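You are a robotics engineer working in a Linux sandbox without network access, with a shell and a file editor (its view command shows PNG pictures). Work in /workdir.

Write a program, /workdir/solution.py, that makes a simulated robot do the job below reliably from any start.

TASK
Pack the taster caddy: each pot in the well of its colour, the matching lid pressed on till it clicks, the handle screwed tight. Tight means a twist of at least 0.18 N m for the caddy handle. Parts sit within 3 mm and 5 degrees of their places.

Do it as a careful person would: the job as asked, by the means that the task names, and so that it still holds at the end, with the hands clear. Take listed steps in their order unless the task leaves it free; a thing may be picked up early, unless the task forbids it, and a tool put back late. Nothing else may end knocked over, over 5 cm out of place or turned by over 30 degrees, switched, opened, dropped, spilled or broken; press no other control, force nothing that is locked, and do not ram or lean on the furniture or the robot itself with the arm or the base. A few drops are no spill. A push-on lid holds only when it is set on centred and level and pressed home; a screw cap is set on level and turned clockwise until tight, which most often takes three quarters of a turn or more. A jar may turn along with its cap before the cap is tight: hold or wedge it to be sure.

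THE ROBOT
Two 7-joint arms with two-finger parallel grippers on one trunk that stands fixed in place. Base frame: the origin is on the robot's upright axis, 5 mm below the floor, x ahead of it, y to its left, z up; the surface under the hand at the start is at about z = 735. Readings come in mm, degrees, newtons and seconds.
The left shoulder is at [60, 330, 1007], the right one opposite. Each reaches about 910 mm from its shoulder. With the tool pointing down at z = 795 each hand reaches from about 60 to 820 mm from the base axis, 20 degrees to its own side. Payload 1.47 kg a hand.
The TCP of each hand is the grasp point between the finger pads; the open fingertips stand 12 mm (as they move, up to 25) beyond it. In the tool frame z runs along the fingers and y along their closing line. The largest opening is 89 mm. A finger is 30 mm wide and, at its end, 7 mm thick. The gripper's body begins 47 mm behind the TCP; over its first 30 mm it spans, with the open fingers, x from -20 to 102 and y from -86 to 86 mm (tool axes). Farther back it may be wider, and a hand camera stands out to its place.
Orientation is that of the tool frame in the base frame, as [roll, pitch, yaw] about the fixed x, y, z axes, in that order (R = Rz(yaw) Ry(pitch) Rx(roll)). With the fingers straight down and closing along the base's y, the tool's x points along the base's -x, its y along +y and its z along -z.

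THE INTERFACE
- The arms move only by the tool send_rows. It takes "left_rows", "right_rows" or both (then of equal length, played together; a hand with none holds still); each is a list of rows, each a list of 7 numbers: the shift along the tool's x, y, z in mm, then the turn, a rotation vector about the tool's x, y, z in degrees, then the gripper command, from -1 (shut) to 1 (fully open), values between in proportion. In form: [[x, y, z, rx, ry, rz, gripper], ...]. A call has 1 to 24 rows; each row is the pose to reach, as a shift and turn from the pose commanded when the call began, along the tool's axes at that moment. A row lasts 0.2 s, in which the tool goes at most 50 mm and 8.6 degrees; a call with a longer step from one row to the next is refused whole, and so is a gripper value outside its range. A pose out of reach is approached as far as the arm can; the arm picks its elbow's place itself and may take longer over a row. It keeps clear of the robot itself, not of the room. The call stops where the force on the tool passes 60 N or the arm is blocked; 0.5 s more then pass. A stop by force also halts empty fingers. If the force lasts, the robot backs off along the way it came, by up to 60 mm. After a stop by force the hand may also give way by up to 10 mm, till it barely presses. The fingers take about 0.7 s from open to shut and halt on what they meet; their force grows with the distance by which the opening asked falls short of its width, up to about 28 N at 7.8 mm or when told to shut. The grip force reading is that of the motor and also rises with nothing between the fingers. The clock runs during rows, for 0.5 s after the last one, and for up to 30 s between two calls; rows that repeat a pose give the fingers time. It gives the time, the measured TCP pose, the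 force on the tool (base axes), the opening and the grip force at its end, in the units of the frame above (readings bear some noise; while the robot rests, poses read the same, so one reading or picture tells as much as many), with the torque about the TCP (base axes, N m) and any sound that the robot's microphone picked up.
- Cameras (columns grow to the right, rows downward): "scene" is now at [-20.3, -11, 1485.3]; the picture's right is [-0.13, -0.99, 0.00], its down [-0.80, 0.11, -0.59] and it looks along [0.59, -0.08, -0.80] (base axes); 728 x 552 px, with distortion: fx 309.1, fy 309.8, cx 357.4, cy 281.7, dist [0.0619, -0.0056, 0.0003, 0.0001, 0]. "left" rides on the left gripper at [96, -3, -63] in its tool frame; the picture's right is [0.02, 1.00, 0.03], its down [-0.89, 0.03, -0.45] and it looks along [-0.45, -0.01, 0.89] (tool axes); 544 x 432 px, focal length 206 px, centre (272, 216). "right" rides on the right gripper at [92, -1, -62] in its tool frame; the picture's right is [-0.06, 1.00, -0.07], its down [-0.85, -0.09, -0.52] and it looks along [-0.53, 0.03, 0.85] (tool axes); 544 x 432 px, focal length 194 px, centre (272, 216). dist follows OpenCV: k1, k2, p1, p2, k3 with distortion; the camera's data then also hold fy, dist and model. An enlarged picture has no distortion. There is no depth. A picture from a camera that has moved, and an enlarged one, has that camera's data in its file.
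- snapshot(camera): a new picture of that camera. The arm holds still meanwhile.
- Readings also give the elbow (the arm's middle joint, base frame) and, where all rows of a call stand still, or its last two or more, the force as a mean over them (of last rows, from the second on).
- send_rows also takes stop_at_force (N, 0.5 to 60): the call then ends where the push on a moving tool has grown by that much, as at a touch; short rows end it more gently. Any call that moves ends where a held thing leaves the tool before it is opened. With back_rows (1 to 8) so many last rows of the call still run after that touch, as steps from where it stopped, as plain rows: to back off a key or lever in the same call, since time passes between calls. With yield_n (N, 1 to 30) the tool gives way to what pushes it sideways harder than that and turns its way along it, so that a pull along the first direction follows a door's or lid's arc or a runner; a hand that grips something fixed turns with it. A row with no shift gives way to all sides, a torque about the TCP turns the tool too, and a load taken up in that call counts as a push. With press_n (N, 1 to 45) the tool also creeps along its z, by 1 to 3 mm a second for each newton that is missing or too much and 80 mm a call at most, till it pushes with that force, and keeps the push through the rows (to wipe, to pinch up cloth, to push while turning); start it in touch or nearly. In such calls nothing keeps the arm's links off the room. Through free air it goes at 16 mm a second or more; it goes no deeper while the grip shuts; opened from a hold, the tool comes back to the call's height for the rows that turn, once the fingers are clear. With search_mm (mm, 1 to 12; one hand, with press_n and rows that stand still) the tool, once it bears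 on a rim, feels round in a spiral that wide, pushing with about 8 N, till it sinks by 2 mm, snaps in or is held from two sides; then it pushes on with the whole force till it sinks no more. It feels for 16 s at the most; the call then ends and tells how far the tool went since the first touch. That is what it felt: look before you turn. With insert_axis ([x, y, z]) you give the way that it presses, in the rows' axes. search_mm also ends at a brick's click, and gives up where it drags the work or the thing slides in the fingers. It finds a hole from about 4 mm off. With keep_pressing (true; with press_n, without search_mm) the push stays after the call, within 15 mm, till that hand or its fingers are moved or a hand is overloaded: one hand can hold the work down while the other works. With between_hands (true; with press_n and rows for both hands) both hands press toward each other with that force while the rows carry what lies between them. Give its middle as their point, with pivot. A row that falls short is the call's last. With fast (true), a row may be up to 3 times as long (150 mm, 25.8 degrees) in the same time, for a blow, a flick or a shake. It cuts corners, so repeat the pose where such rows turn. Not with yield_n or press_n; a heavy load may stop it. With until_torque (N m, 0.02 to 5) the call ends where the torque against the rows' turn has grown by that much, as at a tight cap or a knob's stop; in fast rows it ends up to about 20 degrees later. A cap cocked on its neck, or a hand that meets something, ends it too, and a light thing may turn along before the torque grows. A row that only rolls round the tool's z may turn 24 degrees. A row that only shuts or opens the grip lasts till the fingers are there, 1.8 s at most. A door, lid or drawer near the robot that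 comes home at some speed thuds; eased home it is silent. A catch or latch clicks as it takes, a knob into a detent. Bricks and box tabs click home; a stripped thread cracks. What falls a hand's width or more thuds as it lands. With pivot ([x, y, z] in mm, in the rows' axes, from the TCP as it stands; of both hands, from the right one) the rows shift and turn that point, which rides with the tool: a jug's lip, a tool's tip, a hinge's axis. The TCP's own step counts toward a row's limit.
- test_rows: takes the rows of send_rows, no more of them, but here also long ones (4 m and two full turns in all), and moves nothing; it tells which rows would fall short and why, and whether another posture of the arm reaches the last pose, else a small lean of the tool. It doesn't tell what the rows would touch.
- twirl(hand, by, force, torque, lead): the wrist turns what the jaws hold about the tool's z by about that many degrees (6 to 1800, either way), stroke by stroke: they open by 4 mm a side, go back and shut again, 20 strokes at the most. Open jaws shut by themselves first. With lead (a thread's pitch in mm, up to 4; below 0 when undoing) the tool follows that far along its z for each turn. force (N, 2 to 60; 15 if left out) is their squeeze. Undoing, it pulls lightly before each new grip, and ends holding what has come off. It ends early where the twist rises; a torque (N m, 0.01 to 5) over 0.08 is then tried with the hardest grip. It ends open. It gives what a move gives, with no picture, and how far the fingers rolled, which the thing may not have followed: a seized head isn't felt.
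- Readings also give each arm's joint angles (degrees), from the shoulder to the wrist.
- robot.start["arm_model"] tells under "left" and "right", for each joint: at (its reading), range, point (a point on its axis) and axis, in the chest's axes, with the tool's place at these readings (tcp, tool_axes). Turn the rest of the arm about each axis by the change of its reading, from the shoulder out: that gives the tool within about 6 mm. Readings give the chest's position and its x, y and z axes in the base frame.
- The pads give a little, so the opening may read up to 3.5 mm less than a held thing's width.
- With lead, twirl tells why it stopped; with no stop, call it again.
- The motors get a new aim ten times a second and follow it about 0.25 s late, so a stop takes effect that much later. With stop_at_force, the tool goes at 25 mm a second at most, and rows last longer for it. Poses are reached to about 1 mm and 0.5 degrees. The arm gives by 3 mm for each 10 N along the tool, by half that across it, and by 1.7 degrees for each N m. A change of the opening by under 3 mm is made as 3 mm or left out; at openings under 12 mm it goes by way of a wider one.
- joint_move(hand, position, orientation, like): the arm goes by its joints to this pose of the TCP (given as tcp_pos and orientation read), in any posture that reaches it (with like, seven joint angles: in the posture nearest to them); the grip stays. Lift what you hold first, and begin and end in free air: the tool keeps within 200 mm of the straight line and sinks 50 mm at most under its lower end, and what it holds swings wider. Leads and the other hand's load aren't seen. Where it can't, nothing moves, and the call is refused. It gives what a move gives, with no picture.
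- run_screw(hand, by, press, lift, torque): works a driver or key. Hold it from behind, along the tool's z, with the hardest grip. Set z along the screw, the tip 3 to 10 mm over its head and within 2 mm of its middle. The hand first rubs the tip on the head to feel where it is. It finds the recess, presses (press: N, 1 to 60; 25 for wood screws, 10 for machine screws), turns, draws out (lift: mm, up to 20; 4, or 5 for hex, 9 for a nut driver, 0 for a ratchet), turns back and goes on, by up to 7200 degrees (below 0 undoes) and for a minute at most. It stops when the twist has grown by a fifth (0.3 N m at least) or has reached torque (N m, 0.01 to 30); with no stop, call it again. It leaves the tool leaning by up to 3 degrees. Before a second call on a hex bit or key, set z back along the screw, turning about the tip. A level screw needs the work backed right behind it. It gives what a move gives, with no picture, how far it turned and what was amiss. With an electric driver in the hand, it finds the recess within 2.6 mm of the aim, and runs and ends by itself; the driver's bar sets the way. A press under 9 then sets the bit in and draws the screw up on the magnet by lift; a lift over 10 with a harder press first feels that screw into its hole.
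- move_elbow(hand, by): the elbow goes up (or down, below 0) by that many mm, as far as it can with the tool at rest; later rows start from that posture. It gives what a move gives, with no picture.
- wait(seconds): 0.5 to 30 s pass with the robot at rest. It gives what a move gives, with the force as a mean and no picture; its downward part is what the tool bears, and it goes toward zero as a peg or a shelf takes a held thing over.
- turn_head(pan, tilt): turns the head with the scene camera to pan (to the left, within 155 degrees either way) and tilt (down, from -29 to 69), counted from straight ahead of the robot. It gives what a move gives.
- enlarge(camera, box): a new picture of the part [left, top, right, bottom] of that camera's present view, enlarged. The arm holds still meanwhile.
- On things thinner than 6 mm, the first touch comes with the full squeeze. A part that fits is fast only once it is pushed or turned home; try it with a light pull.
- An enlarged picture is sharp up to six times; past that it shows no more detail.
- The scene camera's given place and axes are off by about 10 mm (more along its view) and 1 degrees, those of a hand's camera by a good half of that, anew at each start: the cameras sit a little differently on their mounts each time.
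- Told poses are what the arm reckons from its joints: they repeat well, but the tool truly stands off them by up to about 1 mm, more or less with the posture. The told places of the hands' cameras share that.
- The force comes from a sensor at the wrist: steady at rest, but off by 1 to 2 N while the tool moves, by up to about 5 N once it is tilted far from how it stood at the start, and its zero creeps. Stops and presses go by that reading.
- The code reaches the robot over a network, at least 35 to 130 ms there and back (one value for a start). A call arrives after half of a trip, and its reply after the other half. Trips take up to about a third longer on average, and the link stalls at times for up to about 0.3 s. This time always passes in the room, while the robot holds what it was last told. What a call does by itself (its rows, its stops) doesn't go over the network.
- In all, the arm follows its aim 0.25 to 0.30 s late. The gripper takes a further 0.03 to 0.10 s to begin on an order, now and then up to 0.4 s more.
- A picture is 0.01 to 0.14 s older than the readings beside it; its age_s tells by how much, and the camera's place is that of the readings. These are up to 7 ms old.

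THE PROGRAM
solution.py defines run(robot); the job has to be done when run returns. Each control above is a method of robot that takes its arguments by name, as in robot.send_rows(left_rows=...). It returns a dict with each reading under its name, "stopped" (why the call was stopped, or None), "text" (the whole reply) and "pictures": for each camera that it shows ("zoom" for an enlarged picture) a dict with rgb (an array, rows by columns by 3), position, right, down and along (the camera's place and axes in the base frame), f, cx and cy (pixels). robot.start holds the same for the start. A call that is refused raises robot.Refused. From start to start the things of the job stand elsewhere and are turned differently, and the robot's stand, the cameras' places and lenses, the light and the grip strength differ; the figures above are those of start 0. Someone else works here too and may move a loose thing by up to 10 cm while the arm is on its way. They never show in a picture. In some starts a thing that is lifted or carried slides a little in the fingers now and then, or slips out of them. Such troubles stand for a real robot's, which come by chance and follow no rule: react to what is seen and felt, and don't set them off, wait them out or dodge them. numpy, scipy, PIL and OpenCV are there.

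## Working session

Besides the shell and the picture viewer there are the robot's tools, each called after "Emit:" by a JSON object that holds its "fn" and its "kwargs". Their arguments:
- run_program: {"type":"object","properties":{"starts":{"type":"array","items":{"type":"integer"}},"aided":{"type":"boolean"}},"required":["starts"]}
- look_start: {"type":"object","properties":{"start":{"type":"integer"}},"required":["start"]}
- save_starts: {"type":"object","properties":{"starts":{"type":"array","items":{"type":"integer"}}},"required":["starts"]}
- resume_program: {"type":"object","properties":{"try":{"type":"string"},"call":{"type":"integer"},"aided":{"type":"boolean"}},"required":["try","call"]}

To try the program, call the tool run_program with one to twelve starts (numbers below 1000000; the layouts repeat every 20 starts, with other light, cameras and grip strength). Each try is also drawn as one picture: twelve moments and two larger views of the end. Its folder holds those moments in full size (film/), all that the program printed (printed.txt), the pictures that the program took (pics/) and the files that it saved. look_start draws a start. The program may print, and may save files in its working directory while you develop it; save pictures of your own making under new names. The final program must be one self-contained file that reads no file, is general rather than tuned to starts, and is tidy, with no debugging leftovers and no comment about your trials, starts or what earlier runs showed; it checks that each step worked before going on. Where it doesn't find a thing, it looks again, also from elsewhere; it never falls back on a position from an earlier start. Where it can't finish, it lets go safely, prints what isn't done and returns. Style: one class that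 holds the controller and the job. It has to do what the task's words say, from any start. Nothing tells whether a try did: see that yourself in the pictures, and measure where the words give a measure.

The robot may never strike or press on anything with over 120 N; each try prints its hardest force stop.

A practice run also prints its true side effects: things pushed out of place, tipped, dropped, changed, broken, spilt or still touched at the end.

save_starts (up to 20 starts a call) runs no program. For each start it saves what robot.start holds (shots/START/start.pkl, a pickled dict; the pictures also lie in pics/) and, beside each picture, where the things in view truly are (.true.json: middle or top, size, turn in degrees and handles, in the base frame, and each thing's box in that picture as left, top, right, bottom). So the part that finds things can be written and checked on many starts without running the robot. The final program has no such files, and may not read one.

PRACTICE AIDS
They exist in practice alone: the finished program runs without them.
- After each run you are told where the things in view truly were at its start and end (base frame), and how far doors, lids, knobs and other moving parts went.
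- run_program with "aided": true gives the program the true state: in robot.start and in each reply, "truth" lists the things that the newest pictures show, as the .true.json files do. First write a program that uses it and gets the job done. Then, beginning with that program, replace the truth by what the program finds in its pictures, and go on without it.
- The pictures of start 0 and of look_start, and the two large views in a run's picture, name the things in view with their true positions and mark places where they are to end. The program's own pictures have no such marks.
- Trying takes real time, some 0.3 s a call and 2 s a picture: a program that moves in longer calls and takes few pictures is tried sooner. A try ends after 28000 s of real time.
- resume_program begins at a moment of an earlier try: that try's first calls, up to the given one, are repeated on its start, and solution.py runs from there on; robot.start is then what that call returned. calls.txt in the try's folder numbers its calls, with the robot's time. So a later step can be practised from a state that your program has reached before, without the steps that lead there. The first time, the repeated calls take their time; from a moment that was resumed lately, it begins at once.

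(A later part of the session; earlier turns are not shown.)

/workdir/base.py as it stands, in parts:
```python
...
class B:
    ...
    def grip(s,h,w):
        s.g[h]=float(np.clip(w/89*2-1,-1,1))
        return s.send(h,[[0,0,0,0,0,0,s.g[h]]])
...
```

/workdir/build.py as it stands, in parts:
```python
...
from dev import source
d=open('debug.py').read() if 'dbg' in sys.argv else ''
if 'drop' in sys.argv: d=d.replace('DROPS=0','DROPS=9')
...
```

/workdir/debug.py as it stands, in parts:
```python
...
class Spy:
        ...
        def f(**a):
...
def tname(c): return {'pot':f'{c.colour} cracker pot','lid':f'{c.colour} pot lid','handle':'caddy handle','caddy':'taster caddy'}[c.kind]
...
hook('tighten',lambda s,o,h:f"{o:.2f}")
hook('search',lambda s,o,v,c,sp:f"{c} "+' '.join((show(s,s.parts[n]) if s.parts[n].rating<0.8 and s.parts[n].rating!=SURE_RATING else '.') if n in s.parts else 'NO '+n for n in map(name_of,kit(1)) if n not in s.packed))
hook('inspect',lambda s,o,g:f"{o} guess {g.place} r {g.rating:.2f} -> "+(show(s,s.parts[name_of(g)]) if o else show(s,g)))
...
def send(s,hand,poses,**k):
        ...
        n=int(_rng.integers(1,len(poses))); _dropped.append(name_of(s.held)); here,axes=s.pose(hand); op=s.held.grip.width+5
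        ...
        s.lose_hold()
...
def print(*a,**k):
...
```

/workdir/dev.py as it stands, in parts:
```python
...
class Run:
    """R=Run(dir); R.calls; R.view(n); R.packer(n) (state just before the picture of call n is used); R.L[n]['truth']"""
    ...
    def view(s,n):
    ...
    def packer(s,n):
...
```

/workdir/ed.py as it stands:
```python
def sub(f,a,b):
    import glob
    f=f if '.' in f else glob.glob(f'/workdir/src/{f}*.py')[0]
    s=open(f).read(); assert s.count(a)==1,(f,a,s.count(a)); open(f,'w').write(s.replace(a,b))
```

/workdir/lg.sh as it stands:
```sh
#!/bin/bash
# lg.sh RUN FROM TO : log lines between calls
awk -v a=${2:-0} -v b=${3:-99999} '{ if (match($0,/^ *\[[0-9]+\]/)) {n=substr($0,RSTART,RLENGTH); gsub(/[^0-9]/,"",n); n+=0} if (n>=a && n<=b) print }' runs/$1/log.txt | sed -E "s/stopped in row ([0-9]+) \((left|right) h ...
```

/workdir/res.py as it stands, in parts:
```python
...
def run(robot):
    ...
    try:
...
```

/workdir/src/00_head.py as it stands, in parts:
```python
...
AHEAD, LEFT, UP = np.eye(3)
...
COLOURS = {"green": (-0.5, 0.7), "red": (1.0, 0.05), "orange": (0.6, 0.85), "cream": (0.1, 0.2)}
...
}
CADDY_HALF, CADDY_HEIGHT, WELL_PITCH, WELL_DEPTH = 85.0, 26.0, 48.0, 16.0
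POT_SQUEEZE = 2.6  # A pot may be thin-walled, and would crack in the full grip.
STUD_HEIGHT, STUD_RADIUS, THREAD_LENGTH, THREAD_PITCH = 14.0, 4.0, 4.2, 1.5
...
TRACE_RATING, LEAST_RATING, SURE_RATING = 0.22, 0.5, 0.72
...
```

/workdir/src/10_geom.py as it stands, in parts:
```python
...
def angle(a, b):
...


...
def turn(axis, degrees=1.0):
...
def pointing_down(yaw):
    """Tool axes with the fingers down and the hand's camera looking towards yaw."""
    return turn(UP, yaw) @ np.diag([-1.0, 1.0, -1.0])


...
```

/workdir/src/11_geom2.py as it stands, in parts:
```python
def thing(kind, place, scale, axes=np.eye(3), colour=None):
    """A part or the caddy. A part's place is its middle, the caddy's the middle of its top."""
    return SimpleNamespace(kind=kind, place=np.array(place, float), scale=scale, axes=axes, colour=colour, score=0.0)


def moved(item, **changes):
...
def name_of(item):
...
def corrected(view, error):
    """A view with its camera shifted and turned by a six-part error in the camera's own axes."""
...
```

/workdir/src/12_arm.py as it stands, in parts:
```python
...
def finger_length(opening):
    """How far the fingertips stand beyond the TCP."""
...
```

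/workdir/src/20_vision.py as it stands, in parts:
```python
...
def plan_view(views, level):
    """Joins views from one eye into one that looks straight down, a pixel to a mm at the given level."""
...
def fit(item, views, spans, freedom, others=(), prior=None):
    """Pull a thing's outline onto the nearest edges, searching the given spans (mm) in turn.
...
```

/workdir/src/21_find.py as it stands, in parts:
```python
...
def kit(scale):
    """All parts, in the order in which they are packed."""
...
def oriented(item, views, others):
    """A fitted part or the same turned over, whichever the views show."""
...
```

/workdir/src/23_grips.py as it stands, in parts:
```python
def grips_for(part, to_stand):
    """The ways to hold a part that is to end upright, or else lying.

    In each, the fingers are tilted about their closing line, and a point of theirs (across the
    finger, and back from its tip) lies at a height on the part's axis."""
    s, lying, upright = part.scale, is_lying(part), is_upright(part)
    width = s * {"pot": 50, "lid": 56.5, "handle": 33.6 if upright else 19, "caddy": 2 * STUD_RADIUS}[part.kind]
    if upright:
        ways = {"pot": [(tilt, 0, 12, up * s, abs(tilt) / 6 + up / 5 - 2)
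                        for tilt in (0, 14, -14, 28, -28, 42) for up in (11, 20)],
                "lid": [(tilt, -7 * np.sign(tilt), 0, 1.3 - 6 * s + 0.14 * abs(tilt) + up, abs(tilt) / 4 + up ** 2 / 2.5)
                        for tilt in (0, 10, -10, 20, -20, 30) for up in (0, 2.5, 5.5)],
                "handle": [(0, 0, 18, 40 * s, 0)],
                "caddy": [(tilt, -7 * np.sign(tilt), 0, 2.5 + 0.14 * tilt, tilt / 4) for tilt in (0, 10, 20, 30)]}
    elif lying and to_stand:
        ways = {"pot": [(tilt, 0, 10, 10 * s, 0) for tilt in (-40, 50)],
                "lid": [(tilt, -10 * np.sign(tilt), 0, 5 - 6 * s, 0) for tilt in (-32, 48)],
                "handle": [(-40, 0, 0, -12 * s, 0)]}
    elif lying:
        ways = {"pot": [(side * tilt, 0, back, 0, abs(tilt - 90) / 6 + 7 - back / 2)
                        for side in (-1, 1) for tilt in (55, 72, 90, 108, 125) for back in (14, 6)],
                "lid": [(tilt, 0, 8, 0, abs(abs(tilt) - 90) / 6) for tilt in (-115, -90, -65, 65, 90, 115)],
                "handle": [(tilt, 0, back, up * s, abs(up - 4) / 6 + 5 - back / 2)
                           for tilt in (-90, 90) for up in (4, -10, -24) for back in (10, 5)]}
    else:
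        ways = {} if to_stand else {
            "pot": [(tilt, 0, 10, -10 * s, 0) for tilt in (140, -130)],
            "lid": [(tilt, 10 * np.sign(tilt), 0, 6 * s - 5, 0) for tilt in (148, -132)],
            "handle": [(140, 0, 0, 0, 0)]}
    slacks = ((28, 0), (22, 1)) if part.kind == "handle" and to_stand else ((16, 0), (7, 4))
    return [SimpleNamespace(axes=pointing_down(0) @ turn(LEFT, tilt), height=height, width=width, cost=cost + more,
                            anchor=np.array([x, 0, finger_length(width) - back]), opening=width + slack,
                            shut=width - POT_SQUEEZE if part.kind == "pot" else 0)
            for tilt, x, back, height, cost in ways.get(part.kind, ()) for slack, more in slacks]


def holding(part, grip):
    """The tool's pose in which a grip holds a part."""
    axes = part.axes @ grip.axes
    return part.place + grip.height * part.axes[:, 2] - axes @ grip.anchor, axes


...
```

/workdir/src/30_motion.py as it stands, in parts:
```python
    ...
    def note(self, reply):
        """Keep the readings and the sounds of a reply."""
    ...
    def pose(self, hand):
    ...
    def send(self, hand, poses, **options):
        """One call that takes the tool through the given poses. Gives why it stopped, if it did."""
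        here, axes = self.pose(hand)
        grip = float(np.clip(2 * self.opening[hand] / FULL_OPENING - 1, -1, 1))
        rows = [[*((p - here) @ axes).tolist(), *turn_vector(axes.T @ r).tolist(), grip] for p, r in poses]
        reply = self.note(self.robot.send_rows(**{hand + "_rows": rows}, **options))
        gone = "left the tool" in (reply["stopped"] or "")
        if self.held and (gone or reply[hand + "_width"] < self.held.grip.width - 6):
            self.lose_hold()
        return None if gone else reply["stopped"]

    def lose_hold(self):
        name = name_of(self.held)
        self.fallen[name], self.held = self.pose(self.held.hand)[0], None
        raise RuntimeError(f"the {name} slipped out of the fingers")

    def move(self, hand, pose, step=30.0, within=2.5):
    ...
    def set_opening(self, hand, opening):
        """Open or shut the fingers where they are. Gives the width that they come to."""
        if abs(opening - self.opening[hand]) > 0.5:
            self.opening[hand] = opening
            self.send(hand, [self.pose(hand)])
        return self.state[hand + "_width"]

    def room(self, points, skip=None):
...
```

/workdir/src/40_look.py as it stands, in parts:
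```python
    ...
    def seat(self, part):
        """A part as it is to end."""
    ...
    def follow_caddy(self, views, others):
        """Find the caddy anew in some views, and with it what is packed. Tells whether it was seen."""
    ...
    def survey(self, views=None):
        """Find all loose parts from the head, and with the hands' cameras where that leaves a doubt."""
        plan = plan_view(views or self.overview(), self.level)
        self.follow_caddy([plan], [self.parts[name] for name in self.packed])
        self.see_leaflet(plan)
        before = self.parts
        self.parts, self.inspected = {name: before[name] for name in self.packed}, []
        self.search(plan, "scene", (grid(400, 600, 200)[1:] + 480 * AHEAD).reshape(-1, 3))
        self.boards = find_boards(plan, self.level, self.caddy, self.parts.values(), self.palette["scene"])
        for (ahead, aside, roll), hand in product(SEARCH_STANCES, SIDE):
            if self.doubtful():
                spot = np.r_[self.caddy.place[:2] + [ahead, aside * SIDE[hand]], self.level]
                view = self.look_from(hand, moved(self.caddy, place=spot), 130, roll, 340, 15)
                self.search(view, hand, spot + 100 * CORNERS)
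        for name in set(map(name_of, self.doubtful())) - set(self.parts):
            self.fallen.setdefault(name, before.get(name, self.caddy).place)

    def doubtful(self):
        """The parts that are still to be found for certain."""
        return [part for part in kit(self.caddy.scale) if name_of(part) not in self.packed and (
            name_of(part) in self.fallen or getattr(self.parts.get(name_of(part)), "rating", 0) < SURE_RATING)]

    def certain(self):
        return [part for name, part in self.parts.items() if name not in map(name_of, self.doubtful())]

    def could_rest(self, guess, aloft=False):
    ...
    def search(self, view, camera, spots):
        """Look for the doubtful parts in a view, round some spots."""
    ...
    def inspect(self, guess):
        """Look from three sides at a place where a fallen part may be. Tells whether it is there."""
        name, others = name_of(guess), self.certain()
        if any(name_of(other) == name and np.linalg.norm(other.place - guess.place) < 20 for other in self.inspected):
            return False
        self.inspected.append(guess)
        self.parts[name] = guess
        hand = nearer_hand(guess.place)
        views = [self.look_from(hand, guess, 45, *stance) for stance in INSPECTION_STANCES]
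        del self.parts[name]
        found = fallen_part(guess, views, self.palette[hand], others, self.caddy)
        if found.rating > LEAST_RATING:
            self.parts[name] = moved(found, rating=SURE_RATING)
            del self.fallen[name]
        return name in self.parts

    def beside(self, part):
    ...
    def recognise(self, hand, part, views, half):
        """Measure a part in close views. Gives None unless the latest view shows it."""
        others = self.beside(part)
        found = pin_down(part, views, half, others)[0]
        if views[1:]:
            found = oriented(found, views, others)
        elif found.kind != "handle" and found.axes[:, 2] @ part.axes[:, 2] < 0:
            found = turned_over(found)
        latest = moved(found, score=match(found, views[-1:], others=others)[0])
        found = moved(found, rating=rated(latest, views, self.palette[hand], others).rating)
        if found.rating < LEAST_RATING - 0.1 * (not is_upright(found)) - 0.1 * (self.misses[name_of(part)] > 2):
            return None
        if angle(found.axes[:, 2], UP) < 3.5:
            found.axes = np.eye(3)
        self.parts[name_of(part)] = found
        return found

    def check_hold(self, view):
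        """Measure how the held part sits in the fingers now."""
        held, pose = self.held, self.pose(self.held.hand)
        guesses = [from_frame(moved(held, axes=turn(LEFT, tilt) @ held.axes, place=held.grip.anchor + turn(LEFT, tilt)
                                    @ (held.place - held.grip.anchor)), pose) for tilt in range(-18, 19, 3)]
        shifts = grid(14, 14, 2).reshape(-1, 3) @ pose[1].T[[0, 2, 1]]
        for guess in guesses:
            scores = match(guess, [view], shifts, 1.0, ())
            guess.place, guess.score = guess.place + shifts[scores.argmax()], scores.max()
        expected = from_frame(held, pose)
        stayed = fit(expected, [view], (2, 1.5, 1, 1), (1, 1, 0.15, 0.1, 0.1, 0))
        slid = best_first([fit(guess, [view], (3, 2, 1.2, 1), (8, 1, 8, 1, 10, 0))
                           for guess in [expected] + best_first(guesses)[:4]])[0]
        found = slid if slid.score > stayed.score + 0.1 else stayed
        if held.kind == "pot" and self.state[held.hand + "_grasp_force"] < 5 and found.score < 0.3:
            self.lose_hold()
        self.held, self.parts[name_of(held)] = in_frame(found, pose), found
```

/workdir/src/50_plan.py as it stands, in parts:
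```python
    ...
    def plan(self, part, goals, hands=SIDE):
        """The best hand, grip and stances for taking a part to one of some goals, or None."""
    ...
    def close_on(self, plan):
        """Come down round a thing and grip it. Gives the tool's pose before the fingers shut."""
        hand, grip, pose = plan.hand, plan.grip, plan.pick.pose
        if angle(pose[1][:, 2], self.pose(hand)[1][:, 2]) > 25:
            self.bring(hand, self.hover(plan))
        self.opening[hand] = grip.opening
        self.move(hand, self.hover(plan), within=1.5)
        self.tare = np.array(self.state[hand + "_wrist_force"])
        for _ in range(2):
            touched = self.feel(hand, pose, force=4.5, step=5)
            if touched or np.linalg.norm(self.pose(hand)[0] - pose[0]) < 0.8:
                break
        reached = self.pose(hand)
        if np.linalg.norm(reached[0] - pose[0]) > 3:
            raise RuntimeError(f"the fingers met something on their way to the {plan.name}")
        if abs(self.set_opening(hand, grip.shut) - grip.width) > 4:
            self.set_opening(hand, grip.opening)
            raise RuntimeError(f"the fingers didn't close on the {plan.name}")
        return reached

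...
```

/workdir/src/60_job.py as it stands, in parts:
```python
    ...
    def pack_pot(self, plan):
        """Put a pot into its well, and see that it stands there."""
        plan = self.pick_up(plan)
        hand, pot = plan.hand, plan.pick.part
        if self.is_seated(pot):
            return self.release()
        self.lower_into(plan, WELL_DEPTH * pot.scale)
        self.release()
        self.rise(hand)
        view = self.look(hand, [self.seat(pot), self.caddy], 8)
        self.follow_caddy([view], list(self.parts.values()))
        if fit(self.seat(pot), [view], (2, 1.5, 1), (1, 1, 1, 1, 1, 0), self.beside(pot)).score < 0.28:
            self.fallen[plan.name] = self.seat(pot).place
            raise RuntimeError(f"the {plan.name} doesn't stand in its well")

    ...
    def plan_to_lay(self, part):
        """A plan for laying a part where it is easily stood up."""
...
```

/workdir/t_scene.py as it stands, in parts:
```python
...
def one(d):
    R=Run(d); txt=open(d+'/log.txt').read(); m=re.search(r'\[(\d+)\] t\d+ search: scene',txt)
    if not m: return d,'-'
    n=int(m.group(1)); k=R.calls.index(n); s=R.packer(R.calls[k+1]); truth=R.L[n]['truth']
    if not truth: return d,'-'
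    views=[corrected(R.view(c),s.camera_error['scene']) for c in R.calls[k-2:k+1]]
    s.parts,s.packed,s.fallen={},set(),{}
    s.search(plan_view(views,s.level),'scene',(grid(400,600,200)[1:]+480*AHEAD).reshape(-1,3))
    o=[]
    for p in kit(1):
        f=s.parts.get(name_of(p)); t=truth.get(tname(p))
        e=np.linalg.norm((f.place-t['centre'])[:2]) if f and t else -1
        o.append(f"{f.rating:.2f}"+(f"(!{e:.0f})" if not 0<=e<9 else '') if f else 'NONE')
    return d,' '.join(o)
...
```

View /workdir/tmp/m.png

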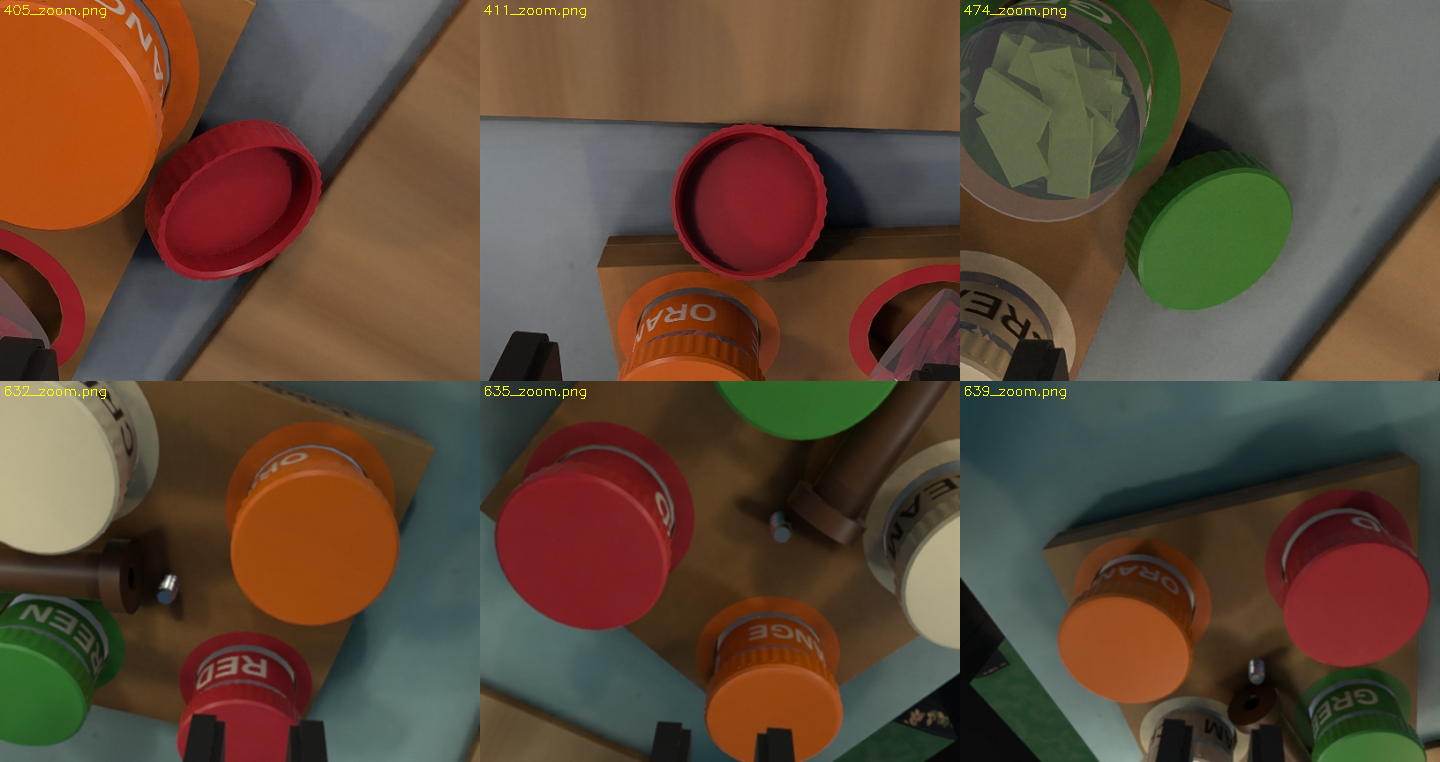

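```bash
cd /workdir && python3 - <<'E'
from ed import sub
sub('00','POT_SQUEEZE = 2.6','POT_SQUEEZE = 4.0')
sub('30','''        if self.held and (gone or reply[hand + "_width"] < self.held.grip.width - 6):
            self.lose_hold()
        return None if gone else reply["stopped"]

    def lose_hold(self):
        name = name_of(self.held)
        self.fallen[name], self.held = self.pose(self.held.hand)[0], None
        raise RuntimeError(f"the {name} slipped out of the fingers")
''','''        if self.held and (gone or not self.is_gripping(hand, self.held.grip)):
            self.note(self.robot.wait(seconds=1))
            if not self.is_gripping(hand, self.held.grip):
                self.lose_hold()
        return None if gone else reply["stopped"]

    def is_gripping(self, hand, grip):
        return abs(self.state[hand + "_width"] - grip.width + 1) < 4.5 and self.state[hand + "_grasp_force"] > 1.5

    def lose_hold(self):
        held, self.held = self.held, None
        self.fallen[name_of(held)] = self.pose(held.hand)[0]
        self.set_opening(held.hand, held.grip.opening)
        raise RuntimeError(f"the {name_of(held)} slipped out of the fingers")
''')
sub('40','''        if held.kind == "pot" and self.state[held.hand + "_grasp_force"] < 5 and found.score < 0.3:
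            self.lose_hold()
''','''        if held.kind == "pot" and self.state[held.hand + "_grasp_force"] < 5 and found.score < 0.25:
            self.lose_hold()
''')
sub('50','''        if abs(self.set_opening(hand, grip.shut) - grip.width) > 4:
''','''        self.set_opening(hand, grip.shut)
        self.note(self.robot.wait(seconds=0.5))
        if not self.is_gripping(hand, grip):
''')
sub('30','''"""Open or shut the fingers where they are. Gives the width that they come to."""''','''"""Open or shut the fingers where they are."""''')
sub('30','''            self.send(hand, [self.pose(hand)])
        return self.state[hand + "_width"]
''','''            self.send(hand, [self.pose(hand)])
''')
# keep close measurements
sub('10','''"""Tool axes with''','''"""Tool axes with''')
sub('11','''    return SimpleNamespace(kind=kind, place=np.array(place, float), scale=scale, axes=axes, colour=colour, score=0.0)''',
'''    return SimpleNamespace(kind=kind, place=np.array(place, float), scale=scale, axes=axes, colour=colour,
                           score=0.0, rating=0.0, measured=False)''')
sub('40','''        before = self.parts
        self.parts, self.inspected = {name: before[name] for name in self.packed}, []
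''','''        for colour in COLOURS:
            if f"{colour} pot" in self.packed and f"{colour} lid" not in self.packed:
                self.check_well(self.parts[f"{colour} pot"], plan)
        before, self.inspected = self.parts, []
        self.parts = {name: part for name, part in before.items() if part.measured and name not in self.fallen}
''')
sub('40','''    def doubtful(self):
        """The parts that are still to be found for certain."""
        return [part for part in kit(self.caddy.scale) if name_of(part) not in self.packed and (
            name_of(part) in self.fallen or getattr(self.parts.get(name_of(part)), "rating", 0) < SURE_RATING)]

    def certain(self):
        return [part for name, part in self.parts.items() if name not in map(name_of, self.doubtful())]
''','''    def check_well(self, pot, view):
        """Whether a view shows a pot in its well. If not, it is to be looked for."""
        if fit(self.seat(pot), [view], (2, 1.5, 1), (1, 1, 1, 1, 1, 0), self.beside(pot)).score > 0.28:
            return True
        self.packed.discard(name_of(pot))
        self.fallen[name_of(pot)] = self.seat(pot).place
        return False

    def certain(self):
        return [part for name, part in self.parts.items()
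                if name not in self.fallen and (part.measured or part.rating > SURE_RATING)]

    def doubtful(self):
        return [part for part in kit(self.caddy.scale) if name_of(part) not in map(name_of, self.certain())]
''')
sub('40','self.parts[name] = moved(found, rating=SURE_RATING)','self.parts[name] = moved(found, measured=True)')
sub('40','''            found = oriented(found, views, others)
        elif''','''            found = moved(oriented(found, views, others), measured=True)
        elif''')
sub('60','''        if fit(self.seat(pot), [view], (2, 1.5, 1), (1, 1, 1, 1, 1, 0), self.beside(pot)).score < 0.28:
            self.fallen[plan.name] = self.seat(pot).place
''','''        if not self.check_well(pot, view):
''')
sub('debug.py',"s.parts[n].rating!=SURE_RATING","not s.parts[n].measured")
s=open('src/23_grips.py').read()
s=s.replace('''    width = s * {"pot": 50, "lid": 56.5, "handle": 33.6 if upright else 19, "caddy": 2 * STUD_RADIUS}[part.kind]
''','')
s=s.replace('for up in (4, -10, -24) for back in (10, 5)]}','for up in (4, -10, -24, 40, -42) for back in (10, 5)]}')
a=s.index('    slacks = '); b=s.index('def holding')
s=s[:a]+'''    grips = []
    for tilt, x, back, height, cost in ways.get(part.kind, ()):
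        width = s * [width for start, width in WIDTHS[part.kind] if start * s < height][-1]
        for slack, more in ((28, 0), (22, 1)) if part.kind == "handle" and to_stand else ((16, 0), (7, 4)):
            grips.append(SimpleNamespace(
                axes=pointing_down(0) @ turn(LEFT, tilt), anchor=np.array([x, 0, finger_length(width) - back]),
                height=height, width=width, opening=width + slack, cost=cost + more,
                shut=width - POT_SQUEEZE if part.kind == "pot" else 0))
    return grips


'''+s[b:]
open('src/23_grips.py','w').write(s)
sub('00','''CADDY_HALF, CADDY''','''WIDTHS = {"pot": [(-28, 50.0)], "lid": [(-6, 56.5)], "handle": [(-53, 29.6), (-30, 19.0), (12, 33.6)],
          "caddy": [(0, 8.0)]}  # What the fingers meet, from which height on.
CADDY_HALF, CADDY''')
E
python3 - <<'E'
from dev import *
# scene scores of packed open pots
pos=[]
for d in sorted(glob.glob('runs/02[68]_*')):
    R=Run(d); txt=open(d+'/log.txt').read()
    for m in list(re.finditer(r'\[(\d+)\] t\d+ follow_caddy',txt)):
        n=int(m.group(1)); k=R.calls.index(n)
        if R.L[n]['view'].eye[2]<1400: continue
        s=R.packer(n); todo=[c for c in COLOURS if c+' pot' in s.packed and c+' lid' not in s.packed]
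        if not todo or n>520: continue
        v=plan_view([corrected(R.view(c),np.zeros(6)) for c in R.calls[k-2:k+1]],s.level); s.follow_caddy([v],[s.parts[x] for x in s.packed])
        for c in todo:
            p=s.parts[c+' pot']; f=fit(s.seat(p),[v],(2,1.5,1),(1,1,1,1,1,0),s.beside(p)); t=R.L[n]['truth'][tname(p)]['tilt']
            if t>5: print('tilted',f.score)
            else: pos.append(f.score)
print(np.sort(pos))
R=Run('028_start113'); txt=open(R.d+'/log.txt').read()
n=int(re.search(r'\[(\d+)\] t\d+ recognise: 1 handle',txt[txt.index('DROP handle'):]).group(1)); s=R.packer(n); h=s.parts['handle']; print(h.place,angle(h.axes[:,2],UP))
t=time.time(); p=s.plan_to_lay(h); print(p.hand,p.margin,p.merit,p.grip.height,p.grip.opening,time.time()-t)
E
```

```text
tilted 0.22483598164149693
tilted 0.22395647593906948
tilted 0.22156448635766515
tilted 0.21789921351841518
tilted 0.22388835649049155
tilted 0.22498522449642738
[0.42 0.44 0.45 0.45 0.45 0.45 0.46 0.46 0.47 0.47 0.48 0.48 0.48 0.49 0.49 0.5  0.51 0.51 0.51 0.52 0.52 0.53 0.53 0.53 0.53 0.53 0.53 0.53 0.54 0.54 0.55 0.55 0.55 0.55 0.55 0.55 0.56 0.56 0.56
 0.56 0.56 0.56 0.57 0.57 0.58 0.6  0.6  0.61 0.61 0.61 0.61 0.61 0.62 0.62 0.63 0.63 0.63 0.63 0.64 0.64 0.64 0.64 0.64 0.64 0.65 0.65 0.66 0.66 0.66 0.66 0.66 0.66 0.66 0.67 0.67 0.67 0.67 0.68]
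[367.33 -93.66 755.96] 95.0489923844875
left 2.9350592678423655 11.128989483958652 39.44283008506523 49.131977271454794 1.1479120254516602
```

```bash
cd /workdir && cat > tmp/c.py <<'E'
for n,p in s.parts.items(): p.measured=n in s.packed
s.caddy.measured=False
s.run()
E
python3 res.py runs/028_start119 420 tmp/c.py
```

```text
state from call 420
```

Emit:
{"fn": "resume_program", "kwargs": {"try": "028_start119", "call": 420, "aided": true}}

```text
start 119: the program ran to its end; ended at 3099 s after 923 calls; force stops 0; side effects: none; picture: runs/029_start119/film.png
truly, at the start (base frame, mm): taster caddy middle [695.0, 27.0, 748.0], turned -83.0 degrees; red cracker pot middle [494.0, -148.0, 760.0], turned -12.0 degrees; green cracker pot middle [786.0, 333.0, 756.0], turned 8.0 degrees; orange cracker pot middle [799.0, -192.0, 760.0], turned -13.0 degrees; cream cracker pot middle [763.0, 186.0, 759.0], turned -108.0 degrees; red pot lid middle [480.0, 196.0, 741.0], turned 87.0 degrees; green pot lid middle [579.0, -140.0, 741.0], turned -125.0 degrees; orange pot lid middle [660.0, 313.0, 741.0], turned -31.0 degrees; cream pot lid middle [538.0, -292.0, 741.0], turned 163.0 degrees; caddy handle middle [726.0, -258.0, 751.0], turned -138.0 degrees; caddy parts board middle [601.0, 253.0, 731.0], turned -86.0 degrees; caddy parts board middle [652.0, -224.0, 731.0], turned -88.0 degrees
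truly, at the end (base frame, mm): taster caddy middle [644.0, 12.0, 748.0], turned -76.0 degrees; red cracker pot middle [678.0, 70.0, 766.0], turned 128.0 degrees; green cracker pot middle [702.0, -24.0, 766.0], turned -113.0 degrees; orange cracker pot middle [585.0, 47.0, 766.0], turned -29.0 degrees; cream cracker pot middle [609.0, -47.0, 766.0], turned -162.0 degrees; red pot lid middle [678.0, 70.0, 791.0], turned -8.0 degrees; green pot lid middle [702.0, -24.0, 791.0], turned -163.0 degrees; orange pot lid middle [585.0, 47.0, 791.0], turned -49.0 degrees; cream pot lid middle [608.0, -47.0, 792.0], turned -167.0 degrees; caddy handle middle [644.0, 12.0, 807.0], turned -22.0 degrees; brown mailer left front ear middle [499.0, -640.0, 729.0], turned to -0.0 degrees (shut 90.0, open 0.0); brown mailer left inner wall middle [527.0, -537.0, 729.0], turned to 0.0 degrees (shut 90.0, open 0.0); brown mailer left wall top middle [545.0, -559.0, 729.0], turned to 0.0 degrees (shut 90.0, open 0.0); brown mailer front wall middle [575.0, -735.0, 729.0], turned to 0.0 degrees (shut 90.0, open 0.0); brown mailer left outer wall middle [564.0, -583.0, 729.0], turned to 0.0 degrees (shut 90.0, open 0.0)
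truly, parts that move: brown mailer left front ear turns from 90 (shut) to 0 (open) degrees: -0 at the start, -0 to -0 on the way, -0 at the end; brown mailer left inner wall turns from 90 (shut) to 0 (open) degrees: 0 at the start, 0 to 0 on the way, 0 at the end; brown mailer left wall top turns from 90 (shut) to 0 (open) degrees: 0 at the start, 0 to 0 on the way, 0 at the end; brown mailer front wall turns from 90 (shut) to 0 (open) degrees: 0 at the start, 0 to 0 on the way, 0 at the end; brown mailer left outer wall turns from 90 (shut) to 0 (open) degrees: 0 at the start, 0 to 0 on the way, 0 at the end; brown mailer left lid wing turns from 90 (shut) to 0 (open) degrees: 0 at the start, 0 to 0 on the way, 0 at the end; brown mailer left back ear turns from 90 (shut) to 0 (open) degrees: 0 at the start, 0 to 0 on the way, 0 at the end; brown mailer tuck flap turns from 90 (shut) to 0 (open) degrees: -0 at the start, -0 to -0 on the way, -0 at the end
Looking again: the red pot slipped out of the fingers.
Looking again: the red pot isn't where it was seen.
Looking again: the fingers didn't close on the red pot.
Looking again: the red pot isn't where it was seen.
Looking again: the fingers can't get at the red pot.
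Looking again: the fingers can't get at the red pot.
Looking again: the fingers can't get at the red pot.
Looking again: the red pot isn't where it was seen.
Looking again: the red pot slipped out of the fingers.
Looking again: the green lid isn't where it was seen.
Looking again: the fingers can't get at the red lid.
Looking again: the fingers can't get at the red lid.
Looking again: the fingers can't get at the red lid.
Looking again: the fingers can't get at the red lid.
Looking again: the red lid isn't where it was seen.
Looking again: the red lid isn't where it was seen.
The caddy is packed.
```

```bash
cd /workdir && ./lg.sh 029_start119 420 1300 175 | grep -v "press_n\|follow_caddy\|search:\|saf: 3\|twirl" | sed -E 's/ t[0-9]+ / /; s/guess \[[^]]*\]//; s/Looking again: the/!!/; s/recognise/rec/' | head -120
```

```text
[433] inspect: False  r 0.61 -> red pot [614.4 131.1 769.8] tilt 136.8 sc 0.60 r 0.61 ERR [-111.6 49.1 -2.2] T61
[442] inspect: False  r 0.43 -> red pot [581.8 117.6 825.7] tilt 79.8 sc 0.34 r 0.43 ERR [-144.2 35.6 53.7] T61
[452] inspect: True  r 0.80 -> green lid [708.5 -69.7 747.1] tilt 30.4 sc 0.73 r 0.91 ERR [ 0.5 -0.7 0.1] T31
[465] inspect: True  r 0.68 -> red pot [636.5 133.7 744.3] tilt 24.6 sc 0.30 r 0.51 ERR [-89.5 51.7 -27.7] T61
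[508] draw_in: [-28. -28. 0.]
[511] rec: 1 red pot [632.2 136.9 742.3] tilt 33.5 sc 0.54 r 0.94 ERR [-63.8 77.9 -29.7] T62
[515] rec: 2 red pot [629.5 133.3 734.7] tilt 41.6 sc 0.50 r 0.95 ERR [-66.5 74.3 -37.3] T62
[519] pick_up: red pot left tilt 28 h 20.0 open 57 merit -2.3 margin -0.9 ease 42,30 w 46.5/50.0
!! red pot slipped out of the fingers.
[536] inspect: True  r 0.79 -> red pot [626.6 134.7 732.1] tilt 12.6 sc 0.36 r 0.62 ERR [-69.4 75.7 -39.9] T62
[561] inspect: False  r 0.29 -> red lid [703.4 59.2 770.8] tilt 6.7 sc 0.32 r 0.29 ERR [ 77.4 -75.8 36.8] T180
[580] rec: 1 NONE red pot
!! red pot isnt where it was seen.
[593] inspect: True  r 0.87 -> red pot [629.1 136.2 740.5] tilt 23.0 sc 0.33 r 0.58 ERR [-66.9 77.2 -31.5] T62
[613] inspect: False  r 0.30 -> red lid [702.3 53.1 782.6] tilt 16.6 sc 0.34 r 0.30 ERR [ 76.3 -81.9 48.6] T180
[617] inspect: False  r 0.30 -> red lid [703. 58.8 770.7] tilt 7.6 sc 0.32 r 0.30 ERR [ 77. -76.2 36.7] T180
[637] rec: 1 red pot [631.6 138.6 738.7] tilt 13.3 sc 0.45 r 0.78 ERR [-64.4 79.6 -33.3] T62
[641] rec: 2 red pot [627.7 134.3 732.4] tilt 25.2 sc 0.41 r 0.78 ERR [-68.3 75.3 -39.6] T62
!! fingers didnt close on the red pot.
[677] inspect: False  r 0.61 -> red lid [633.3 128.4 758.9] tilt 22.9 sc 0.50 r 0.61 ERR [ 7.3 -6.6 24.9] T180
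[686] inspect: False  r 0.30 -> red lid [703.3 59. 770.5] tilt 7.4 sc 0.32 r 0.30 ERR [ 77.3 -76. 36.5] T180
[705] rec: 1 red pot [637.4 124. 735.2] tilt 15.6 sc 0.61 r 0.52 ERR [-58.6 65. -36.8] T62
[708] rec: 2 NONE red pot
!! red pot isnt where it was seen.
[721] inspect: True  r 0.80 -> red pot [627. 134. 733.9] tilt 33.9 sc 0.34 r 0.59 ERR [-69. 75. -38.1] T62
[730] inspect: False  r 0.22 -> red lid [357.5 181.6 741.1] tilt 16.1 sc 0.47 r 0.22 ERR [-268.5 46.6 7.1] T180
[750] inspect: False  r 0.33 -> red lid [702.1 53.1 782.6] tilt 17.0 sc 0.37 r 0.33 ERR [ 76.1 -81.9 48.6] T180
[754] inspect: False  r 0.30 -> red lid [703.5 59. 770.4] tilt 7.8 sc 0.33 r 0.30 ERR [ 77.5 -76. 36.4] T180
[774] rec: 1 red pot [628.1 133.8 732.6] tilt 32.7 sc 0.61 r 1.05 ERR [-67.9 74.8 -39.4] T62
[778] rec: 2 red pot [627.6 133.9 733.8] tilt 148.7 sc 0.61 r 0.94 ERR [-68.4 74.9 -38.2] T62
!! fingers cant get at the red pot.
[802] inspect: False  r 0.35 -> red lid [702.1 53.4 782.2] tilt 14.5 sc 0.37 r 0.35 ERR [ 76.1 -81.6 48.2] T180
[806] inspect: False  r 0.32 -> red lid [703. 58.8 770.5] tilt 7.4 sc 0.34 r 0.32 ERR [ 77. -76.2 36.5] T180
[819] inspect: False  r 0.48 -> red lid [629.8 139.9 739.8] tilt 9.2 sc 0.39 r 0.48 ERR [3.8 4.9 5.8] T180
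[835] rec: 1 red pot [631.3 133.7 726.9] tilt 164.8 sc 0.45 r 0.40 ERR [-64.7 74.7 -45.1] T62
!! fingers cant get at the red pot.
[859] inspect: False  r 0.28 -> red lid [702. 52.9 782.4] tilt 18.4 sc 0.34 r 0.28 ERR [ 76. -82.1 48.4] T180
[863] inspect: False  r 0.29 -> red lid [703.2 59.1 770.6] tilt 7.2 sc 0.32 r 0.29 ERR [ 77.2 -75.9 36.6] T180
[883] rec: 1 red pot [637.4 129.4 724. ] tilt 157.5 sc 0.66 r 0.56 ERR [-58.6 70.4 -48. ] T62
!! fingers cant get at the red pot.
[899] inspect: True  r 0.31 -> red lid [624.3 134.5 732.3] tilt 170.2 sc 0.53 r 0.56 ERR [-1.7 -0.5 -1.7] T180
[902] rec: 1 NONE red pot
!! red pot isnt where it was seen.
[915] inspect: True  r 0.57 -> red pot [696.2 58.6 773.5] tilt 61.1 sc 0.49 r 0.84 ERR [ 0.2 -0.4 1.5] T62
[919] rec: 1 red pot [696.1 58.8 774.6] tilt 60.3 sc 0.47 r 0.81 ERR [ 0.1 -0.2 2.6] T62
[923] rec: 2 red pot [696.1 58. 772.4] tilt 61.6 sc 0.49 r 1.04 ERR [ 0.1 -1. 0.4] T62
[928] pick_up: red pot right tilt 90 h 0.0 open 66 merit 17.9 margin 4.9 ease 30,26 w 49.5/50.0
 [929] {} p[688.6, 60.5, 826.8] F[-1.5, -0.2, 0.4] T[0.01, -0.17, 0.05] w45.5 q7 74.5 stopped in row 4 (right hand): the held thing left the tool; 
!! red pot slipped out of the fingers.
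[945] inspect: True  r 0.57 -> red pot [695.8 58.7 773.2] tilt 60.4 sc 0.51 r 0.87 ERR [-0.2 -0.3 1.2] T62
[948] rec: 1 red pot [696. 58.8 773.3] tilt 60.5 sc 0.59 r 1.01 ERR [ 0. -0.2 1.3] T62
[952] rec: 2 red pot [695.8 59. 773.1] tilt 60.6 sc 0.59 r 1.03 ERR [-0.2 0. 1.1] T62
[956] pick_up: red pot left tilt 72 h 0.0 open 66 merit 18.1 margin 8.8 ease 26,49 w 49.2/50.0
[961] check_hold: red pot [570.4 248.1 781.2] tilt 89.5 sc 0.60 r 1.03 ERR [-125.6 189.1 9.2] T62 d [-0. -0.1 0. ] [-0. -0. -0.]
[971] rec: 1 red pot [569.3 247.5 761.3] tilt 92.6 sc 0.45 r 0.77 ERR [-126.7 188.5 -10.7] T62
[974] rec: 2 red pot [569.9 247.8 760.4] tilt 90.0 sc 0.53 r 1.06 ERR [-126.1 188.8 -11.6] T62
[978] pick_up: red pot left tilt 50 h 10.0 open 66 merit 27.2 margin 17.2 ease 23,26 w 48.8/50.0
[983] check_hold: red pot [568. 246.8 785. ] tilt 0.3 sc 0.69 r 1.06 ERR [-128. 187.8 13. ] T62 d [-0.2 -0. -0.2] [-0. 0. -0.]
[993] rec: 1 red pot [569.3 247. 763.6] tilt 0.0 sc 0.65 r 1.13 ERR [-126.7 188. -8.4] T62
[996] rec: 2 red pot [569.2 247. 764. ] tilt 0.0 sc 0.62 r 1.09 ERR [-126.8 188. -8. ] T62
[1001] pick_up: red pot left tilt 0 h 11.0 open 66 merit 25.3 margin 9.9 ease 24,35 w 48.8/50.0
[1006] check_hold: red pot [684.9 65.6 806.6] tilt 0.2 sc 0.55 r 1.09 ERR [-11.1 6.6 34.6] T62 d [-0. -0.1 -0. ] [-0. 0. -0.]
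[1026] rec: 1 NONE green lid
!! green lid isnt where it was seen.
[1039] inspect: True  r 0.85 -> green lid [698.3 -97.9 733.8] tilt 0.2 sc 0.66 r 0.83 ERR [ 0.3 0.1 -0.2] T0
[1053] draw_in: [-7. 7. 0.]
[1056] rec: 1 green lid [698.2 -98.2 733.7] tilt 0.0 sc 0.74 r 0.92 ERR [ 0.2 -0.2 -0.3] T0
[1060] rec: 2 green lid [698.1 -98.2 733.7] tilt 0.0 sc 0.74 r 0.94 ERR [ 0.1 -0.2 -0.3] T0
[1064] pick_up: green lid right tilt -10 h -3.3 open 73 merit 15.9 margin 1.7 ease 37,26 w 56.1/56.5
[1069] check_hold: green lid [702.9 -24. 831.9] tilt 0.3 sc 0.67 r 0.94 ERR [ 4.9 74. 97.9] T0 d [ 0.9 0.2 -0.1] [ 0. 0. -0.]
[1072] check_hold: green lid [702.8 -23.2 807. ] tilt 4.2 sc 0.68 r 0.94 ERR [ 4.8 74.8 73. ] T0 d [-0. 0. -0.6] [-0. 4.1 0. ]
[1087] touch_top: green lid 0.0
[1097] rec: 1 red lid [622.4 135.1 728.9] tilt 161.2 sc 0.68 r 0.82 ERR [-3.6 0.1 -5.1] T180
!! fingers cant get at the red lid.
[1104] rec: 1 red lid [622. 136.3 727.6] tilt 160.8 sc 0.68 r 0.84 ERR [-4. 1.3 -6.4] T180
!! fingers cant get at the red lid.
[1111] rec: 1 red lid [624.8 139.1 723.7] tilt 161.7 sc 0.58 r 0.72 ERR [ -1.2 4.1 -10.3] T180
!! fingers cant get at the red lid.
[1118] rec: 1 red lid [625.1 139.1 725.9] tilt 158.7 sc 0.63 r 0.79 ERR [-0.9 4.1 -8.1] T180
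!! fingers cant get at the red lid.
[1125] rec: 1 red lid [622.8 135.9 731.2] tilt 169.7 sc 0.60 r 0.67 ERR [-3.2 0.9 -2.8] T180
[1129] rec: 2 red lid [624.3 135.3 735.4] tilt 179.4 sc 0.72 r 0.87 ERR [-1.7 0.3 1.4] T180
[1133] pick_up: red lid left tilt 148 h 1.0 open 73 merit 25.8 margin 10.2 ease 19,26 w 56.1/56.5
[1138] check_hold: red lid [643.4 253. 785.6] tilt 88.2 sc 0.51 r 0.87 ERR [-0.6 -0. 1.6] T89 d [ 0.9 -0. -0.9] [ 0.3 2.1 -0.2]
[1150] rec: 1 NONE red lid
!! red lid isnt where it was seen.
[1163] inspect: True  r 0.53 -> red lid [660.8 282.8 742.3] tilt 179.8 sc 0.74 r 0.89 ERR [ 0.8 -0.2 1.3] T180
[1166] rec: 1 red lid [660.8 283.1 742.4] tilt 179.5 sc 0.74 r 0.89 ERR [0.8 0.1 1.4] T180
[1169] rec: 2 red lid [660.8 283.1 742.4] tilt 178.7 sc 0.68 r 0.79 ERR [0.8 0.1 1.4] T180
[1173] pick_up: red lid left tilt 148 h 1.0 open 73 merit 27.7 margin 6.8 ease 30,26 w 56.1/56.5
[1178] check_hold: red lid [644.3 252.2 785.8] tilt 90.7 sc 0.52 r 0.79 ERR [-0.7 -0.8 1.8] T91 d [ 0.2 0.1 -1.1] [ 0.3 -0.7 -0.2]
[1190] rec: 1 red lid [669.8 237.8 764.7] tilt 91.2 sc 0.55 r 0.41 ERR [ 24.8 -14.2 0.7] T90
[1193] rec: 2 NONE red lid
!! red lid isnt where it was seen.
[1206] inspect: True  r 0.70 -> red lid [646. 252.7 764.5] tilt 88.9 sc 0.49 r 0.61 ERR [1. 0.7 0.5] T90
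[1209] rec: 1 red lid [645.3 251.7 764.6] tilt 90.4 sc 0.59 r 0.52 ERR [ 0.3 -0.3 0.6] T90
[1212] rec: 2 red lid [645.5 252.2 764.8] tilt 90.5 sc 0.62 r 0.82 ERR [0.5 0.2 0.8] T90
[1217] pick_up: red lid left tilt 48 h -1.0 open 73 merit 27.4 margin 5.7 ease 22,33 w 55.4/56.5
[1222] check_hold: red lid [644.4 254.5 761.9] tilt 0.2 sc 0.70 r 0.82 ERR [-0.6 0.5 -0.1] T0 d [ 0.4 -0.1 0.5] [-0. 0. -0.]
[1232] rec: 1 red lid [644.2 252.6 741.5] tilt 0.0 sc 0.79 r 0.98 ERR [0.2 0.6 0.5] T0
[1235] rec: 2 red lid [644.4 252.6 741.8] tilt 0.0 sc 0.76 r 0.94 ERR [0.4 0.6 0.8] T0
[1240] pick_up: red lid left tilt 0 h -4.7 open 73 merit 19.6 margin 0.8 ease 29,40 w 56.1/56.5
[1245] check_hold: red lid [677.5 70.4 825.6] tilt 0.1 sc 0.53 r 0.94 ERR [0.5 0.4 1.6] T0 d [-0.8 -0. -0. ] [0. 0. 0.]
[1257] touch_top: red lid 1.4
[1267] rec: 1 handle [ 726.4 -258.3 751.6] tilt 88.7 sc 0.56 r 0.97 ERR [ 0.4 -0.3 0.6] T89
[1271] rec: 2 handle [ 726.2 -258.2 751.1] tilt 88.6 sc 0.52 r 0.84 ERR [ 0.2 -0.2 0.1] T89
[1275] pick_up: handle right tilt -40 h -12.0 open 47 merit 27.8 margin 10.1 ease 29,34 w 18.8/19.0
[1280] check_hold: handle [ 702.8 -227.2 808.9] tilt 0.1 sc 0.47 r 0.84 ERR [-0.2 -0.2 -0.1] T1 d [ 0.1 0.4 -0. ] [-0. 0. 0.]
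[1290] rec: 1 handle [ 704.8 -227.2 788.2] tilt 0.0 sc 0.63 r 1.09 ERR [ 0.8 -0.2 0.2] T0
[1294] rec: 2 handle [ 704.7 -227.4 788.1] tilt 0.0 sc 0.59 r 1.00 ERR [ 0.7 -0.4 0.1] T0
[1298] pick_up: handle right tilt 0 h 40.0 open 62 merit 26.6 margin 34.3 ease 47,23 w 32.3/33.6
```

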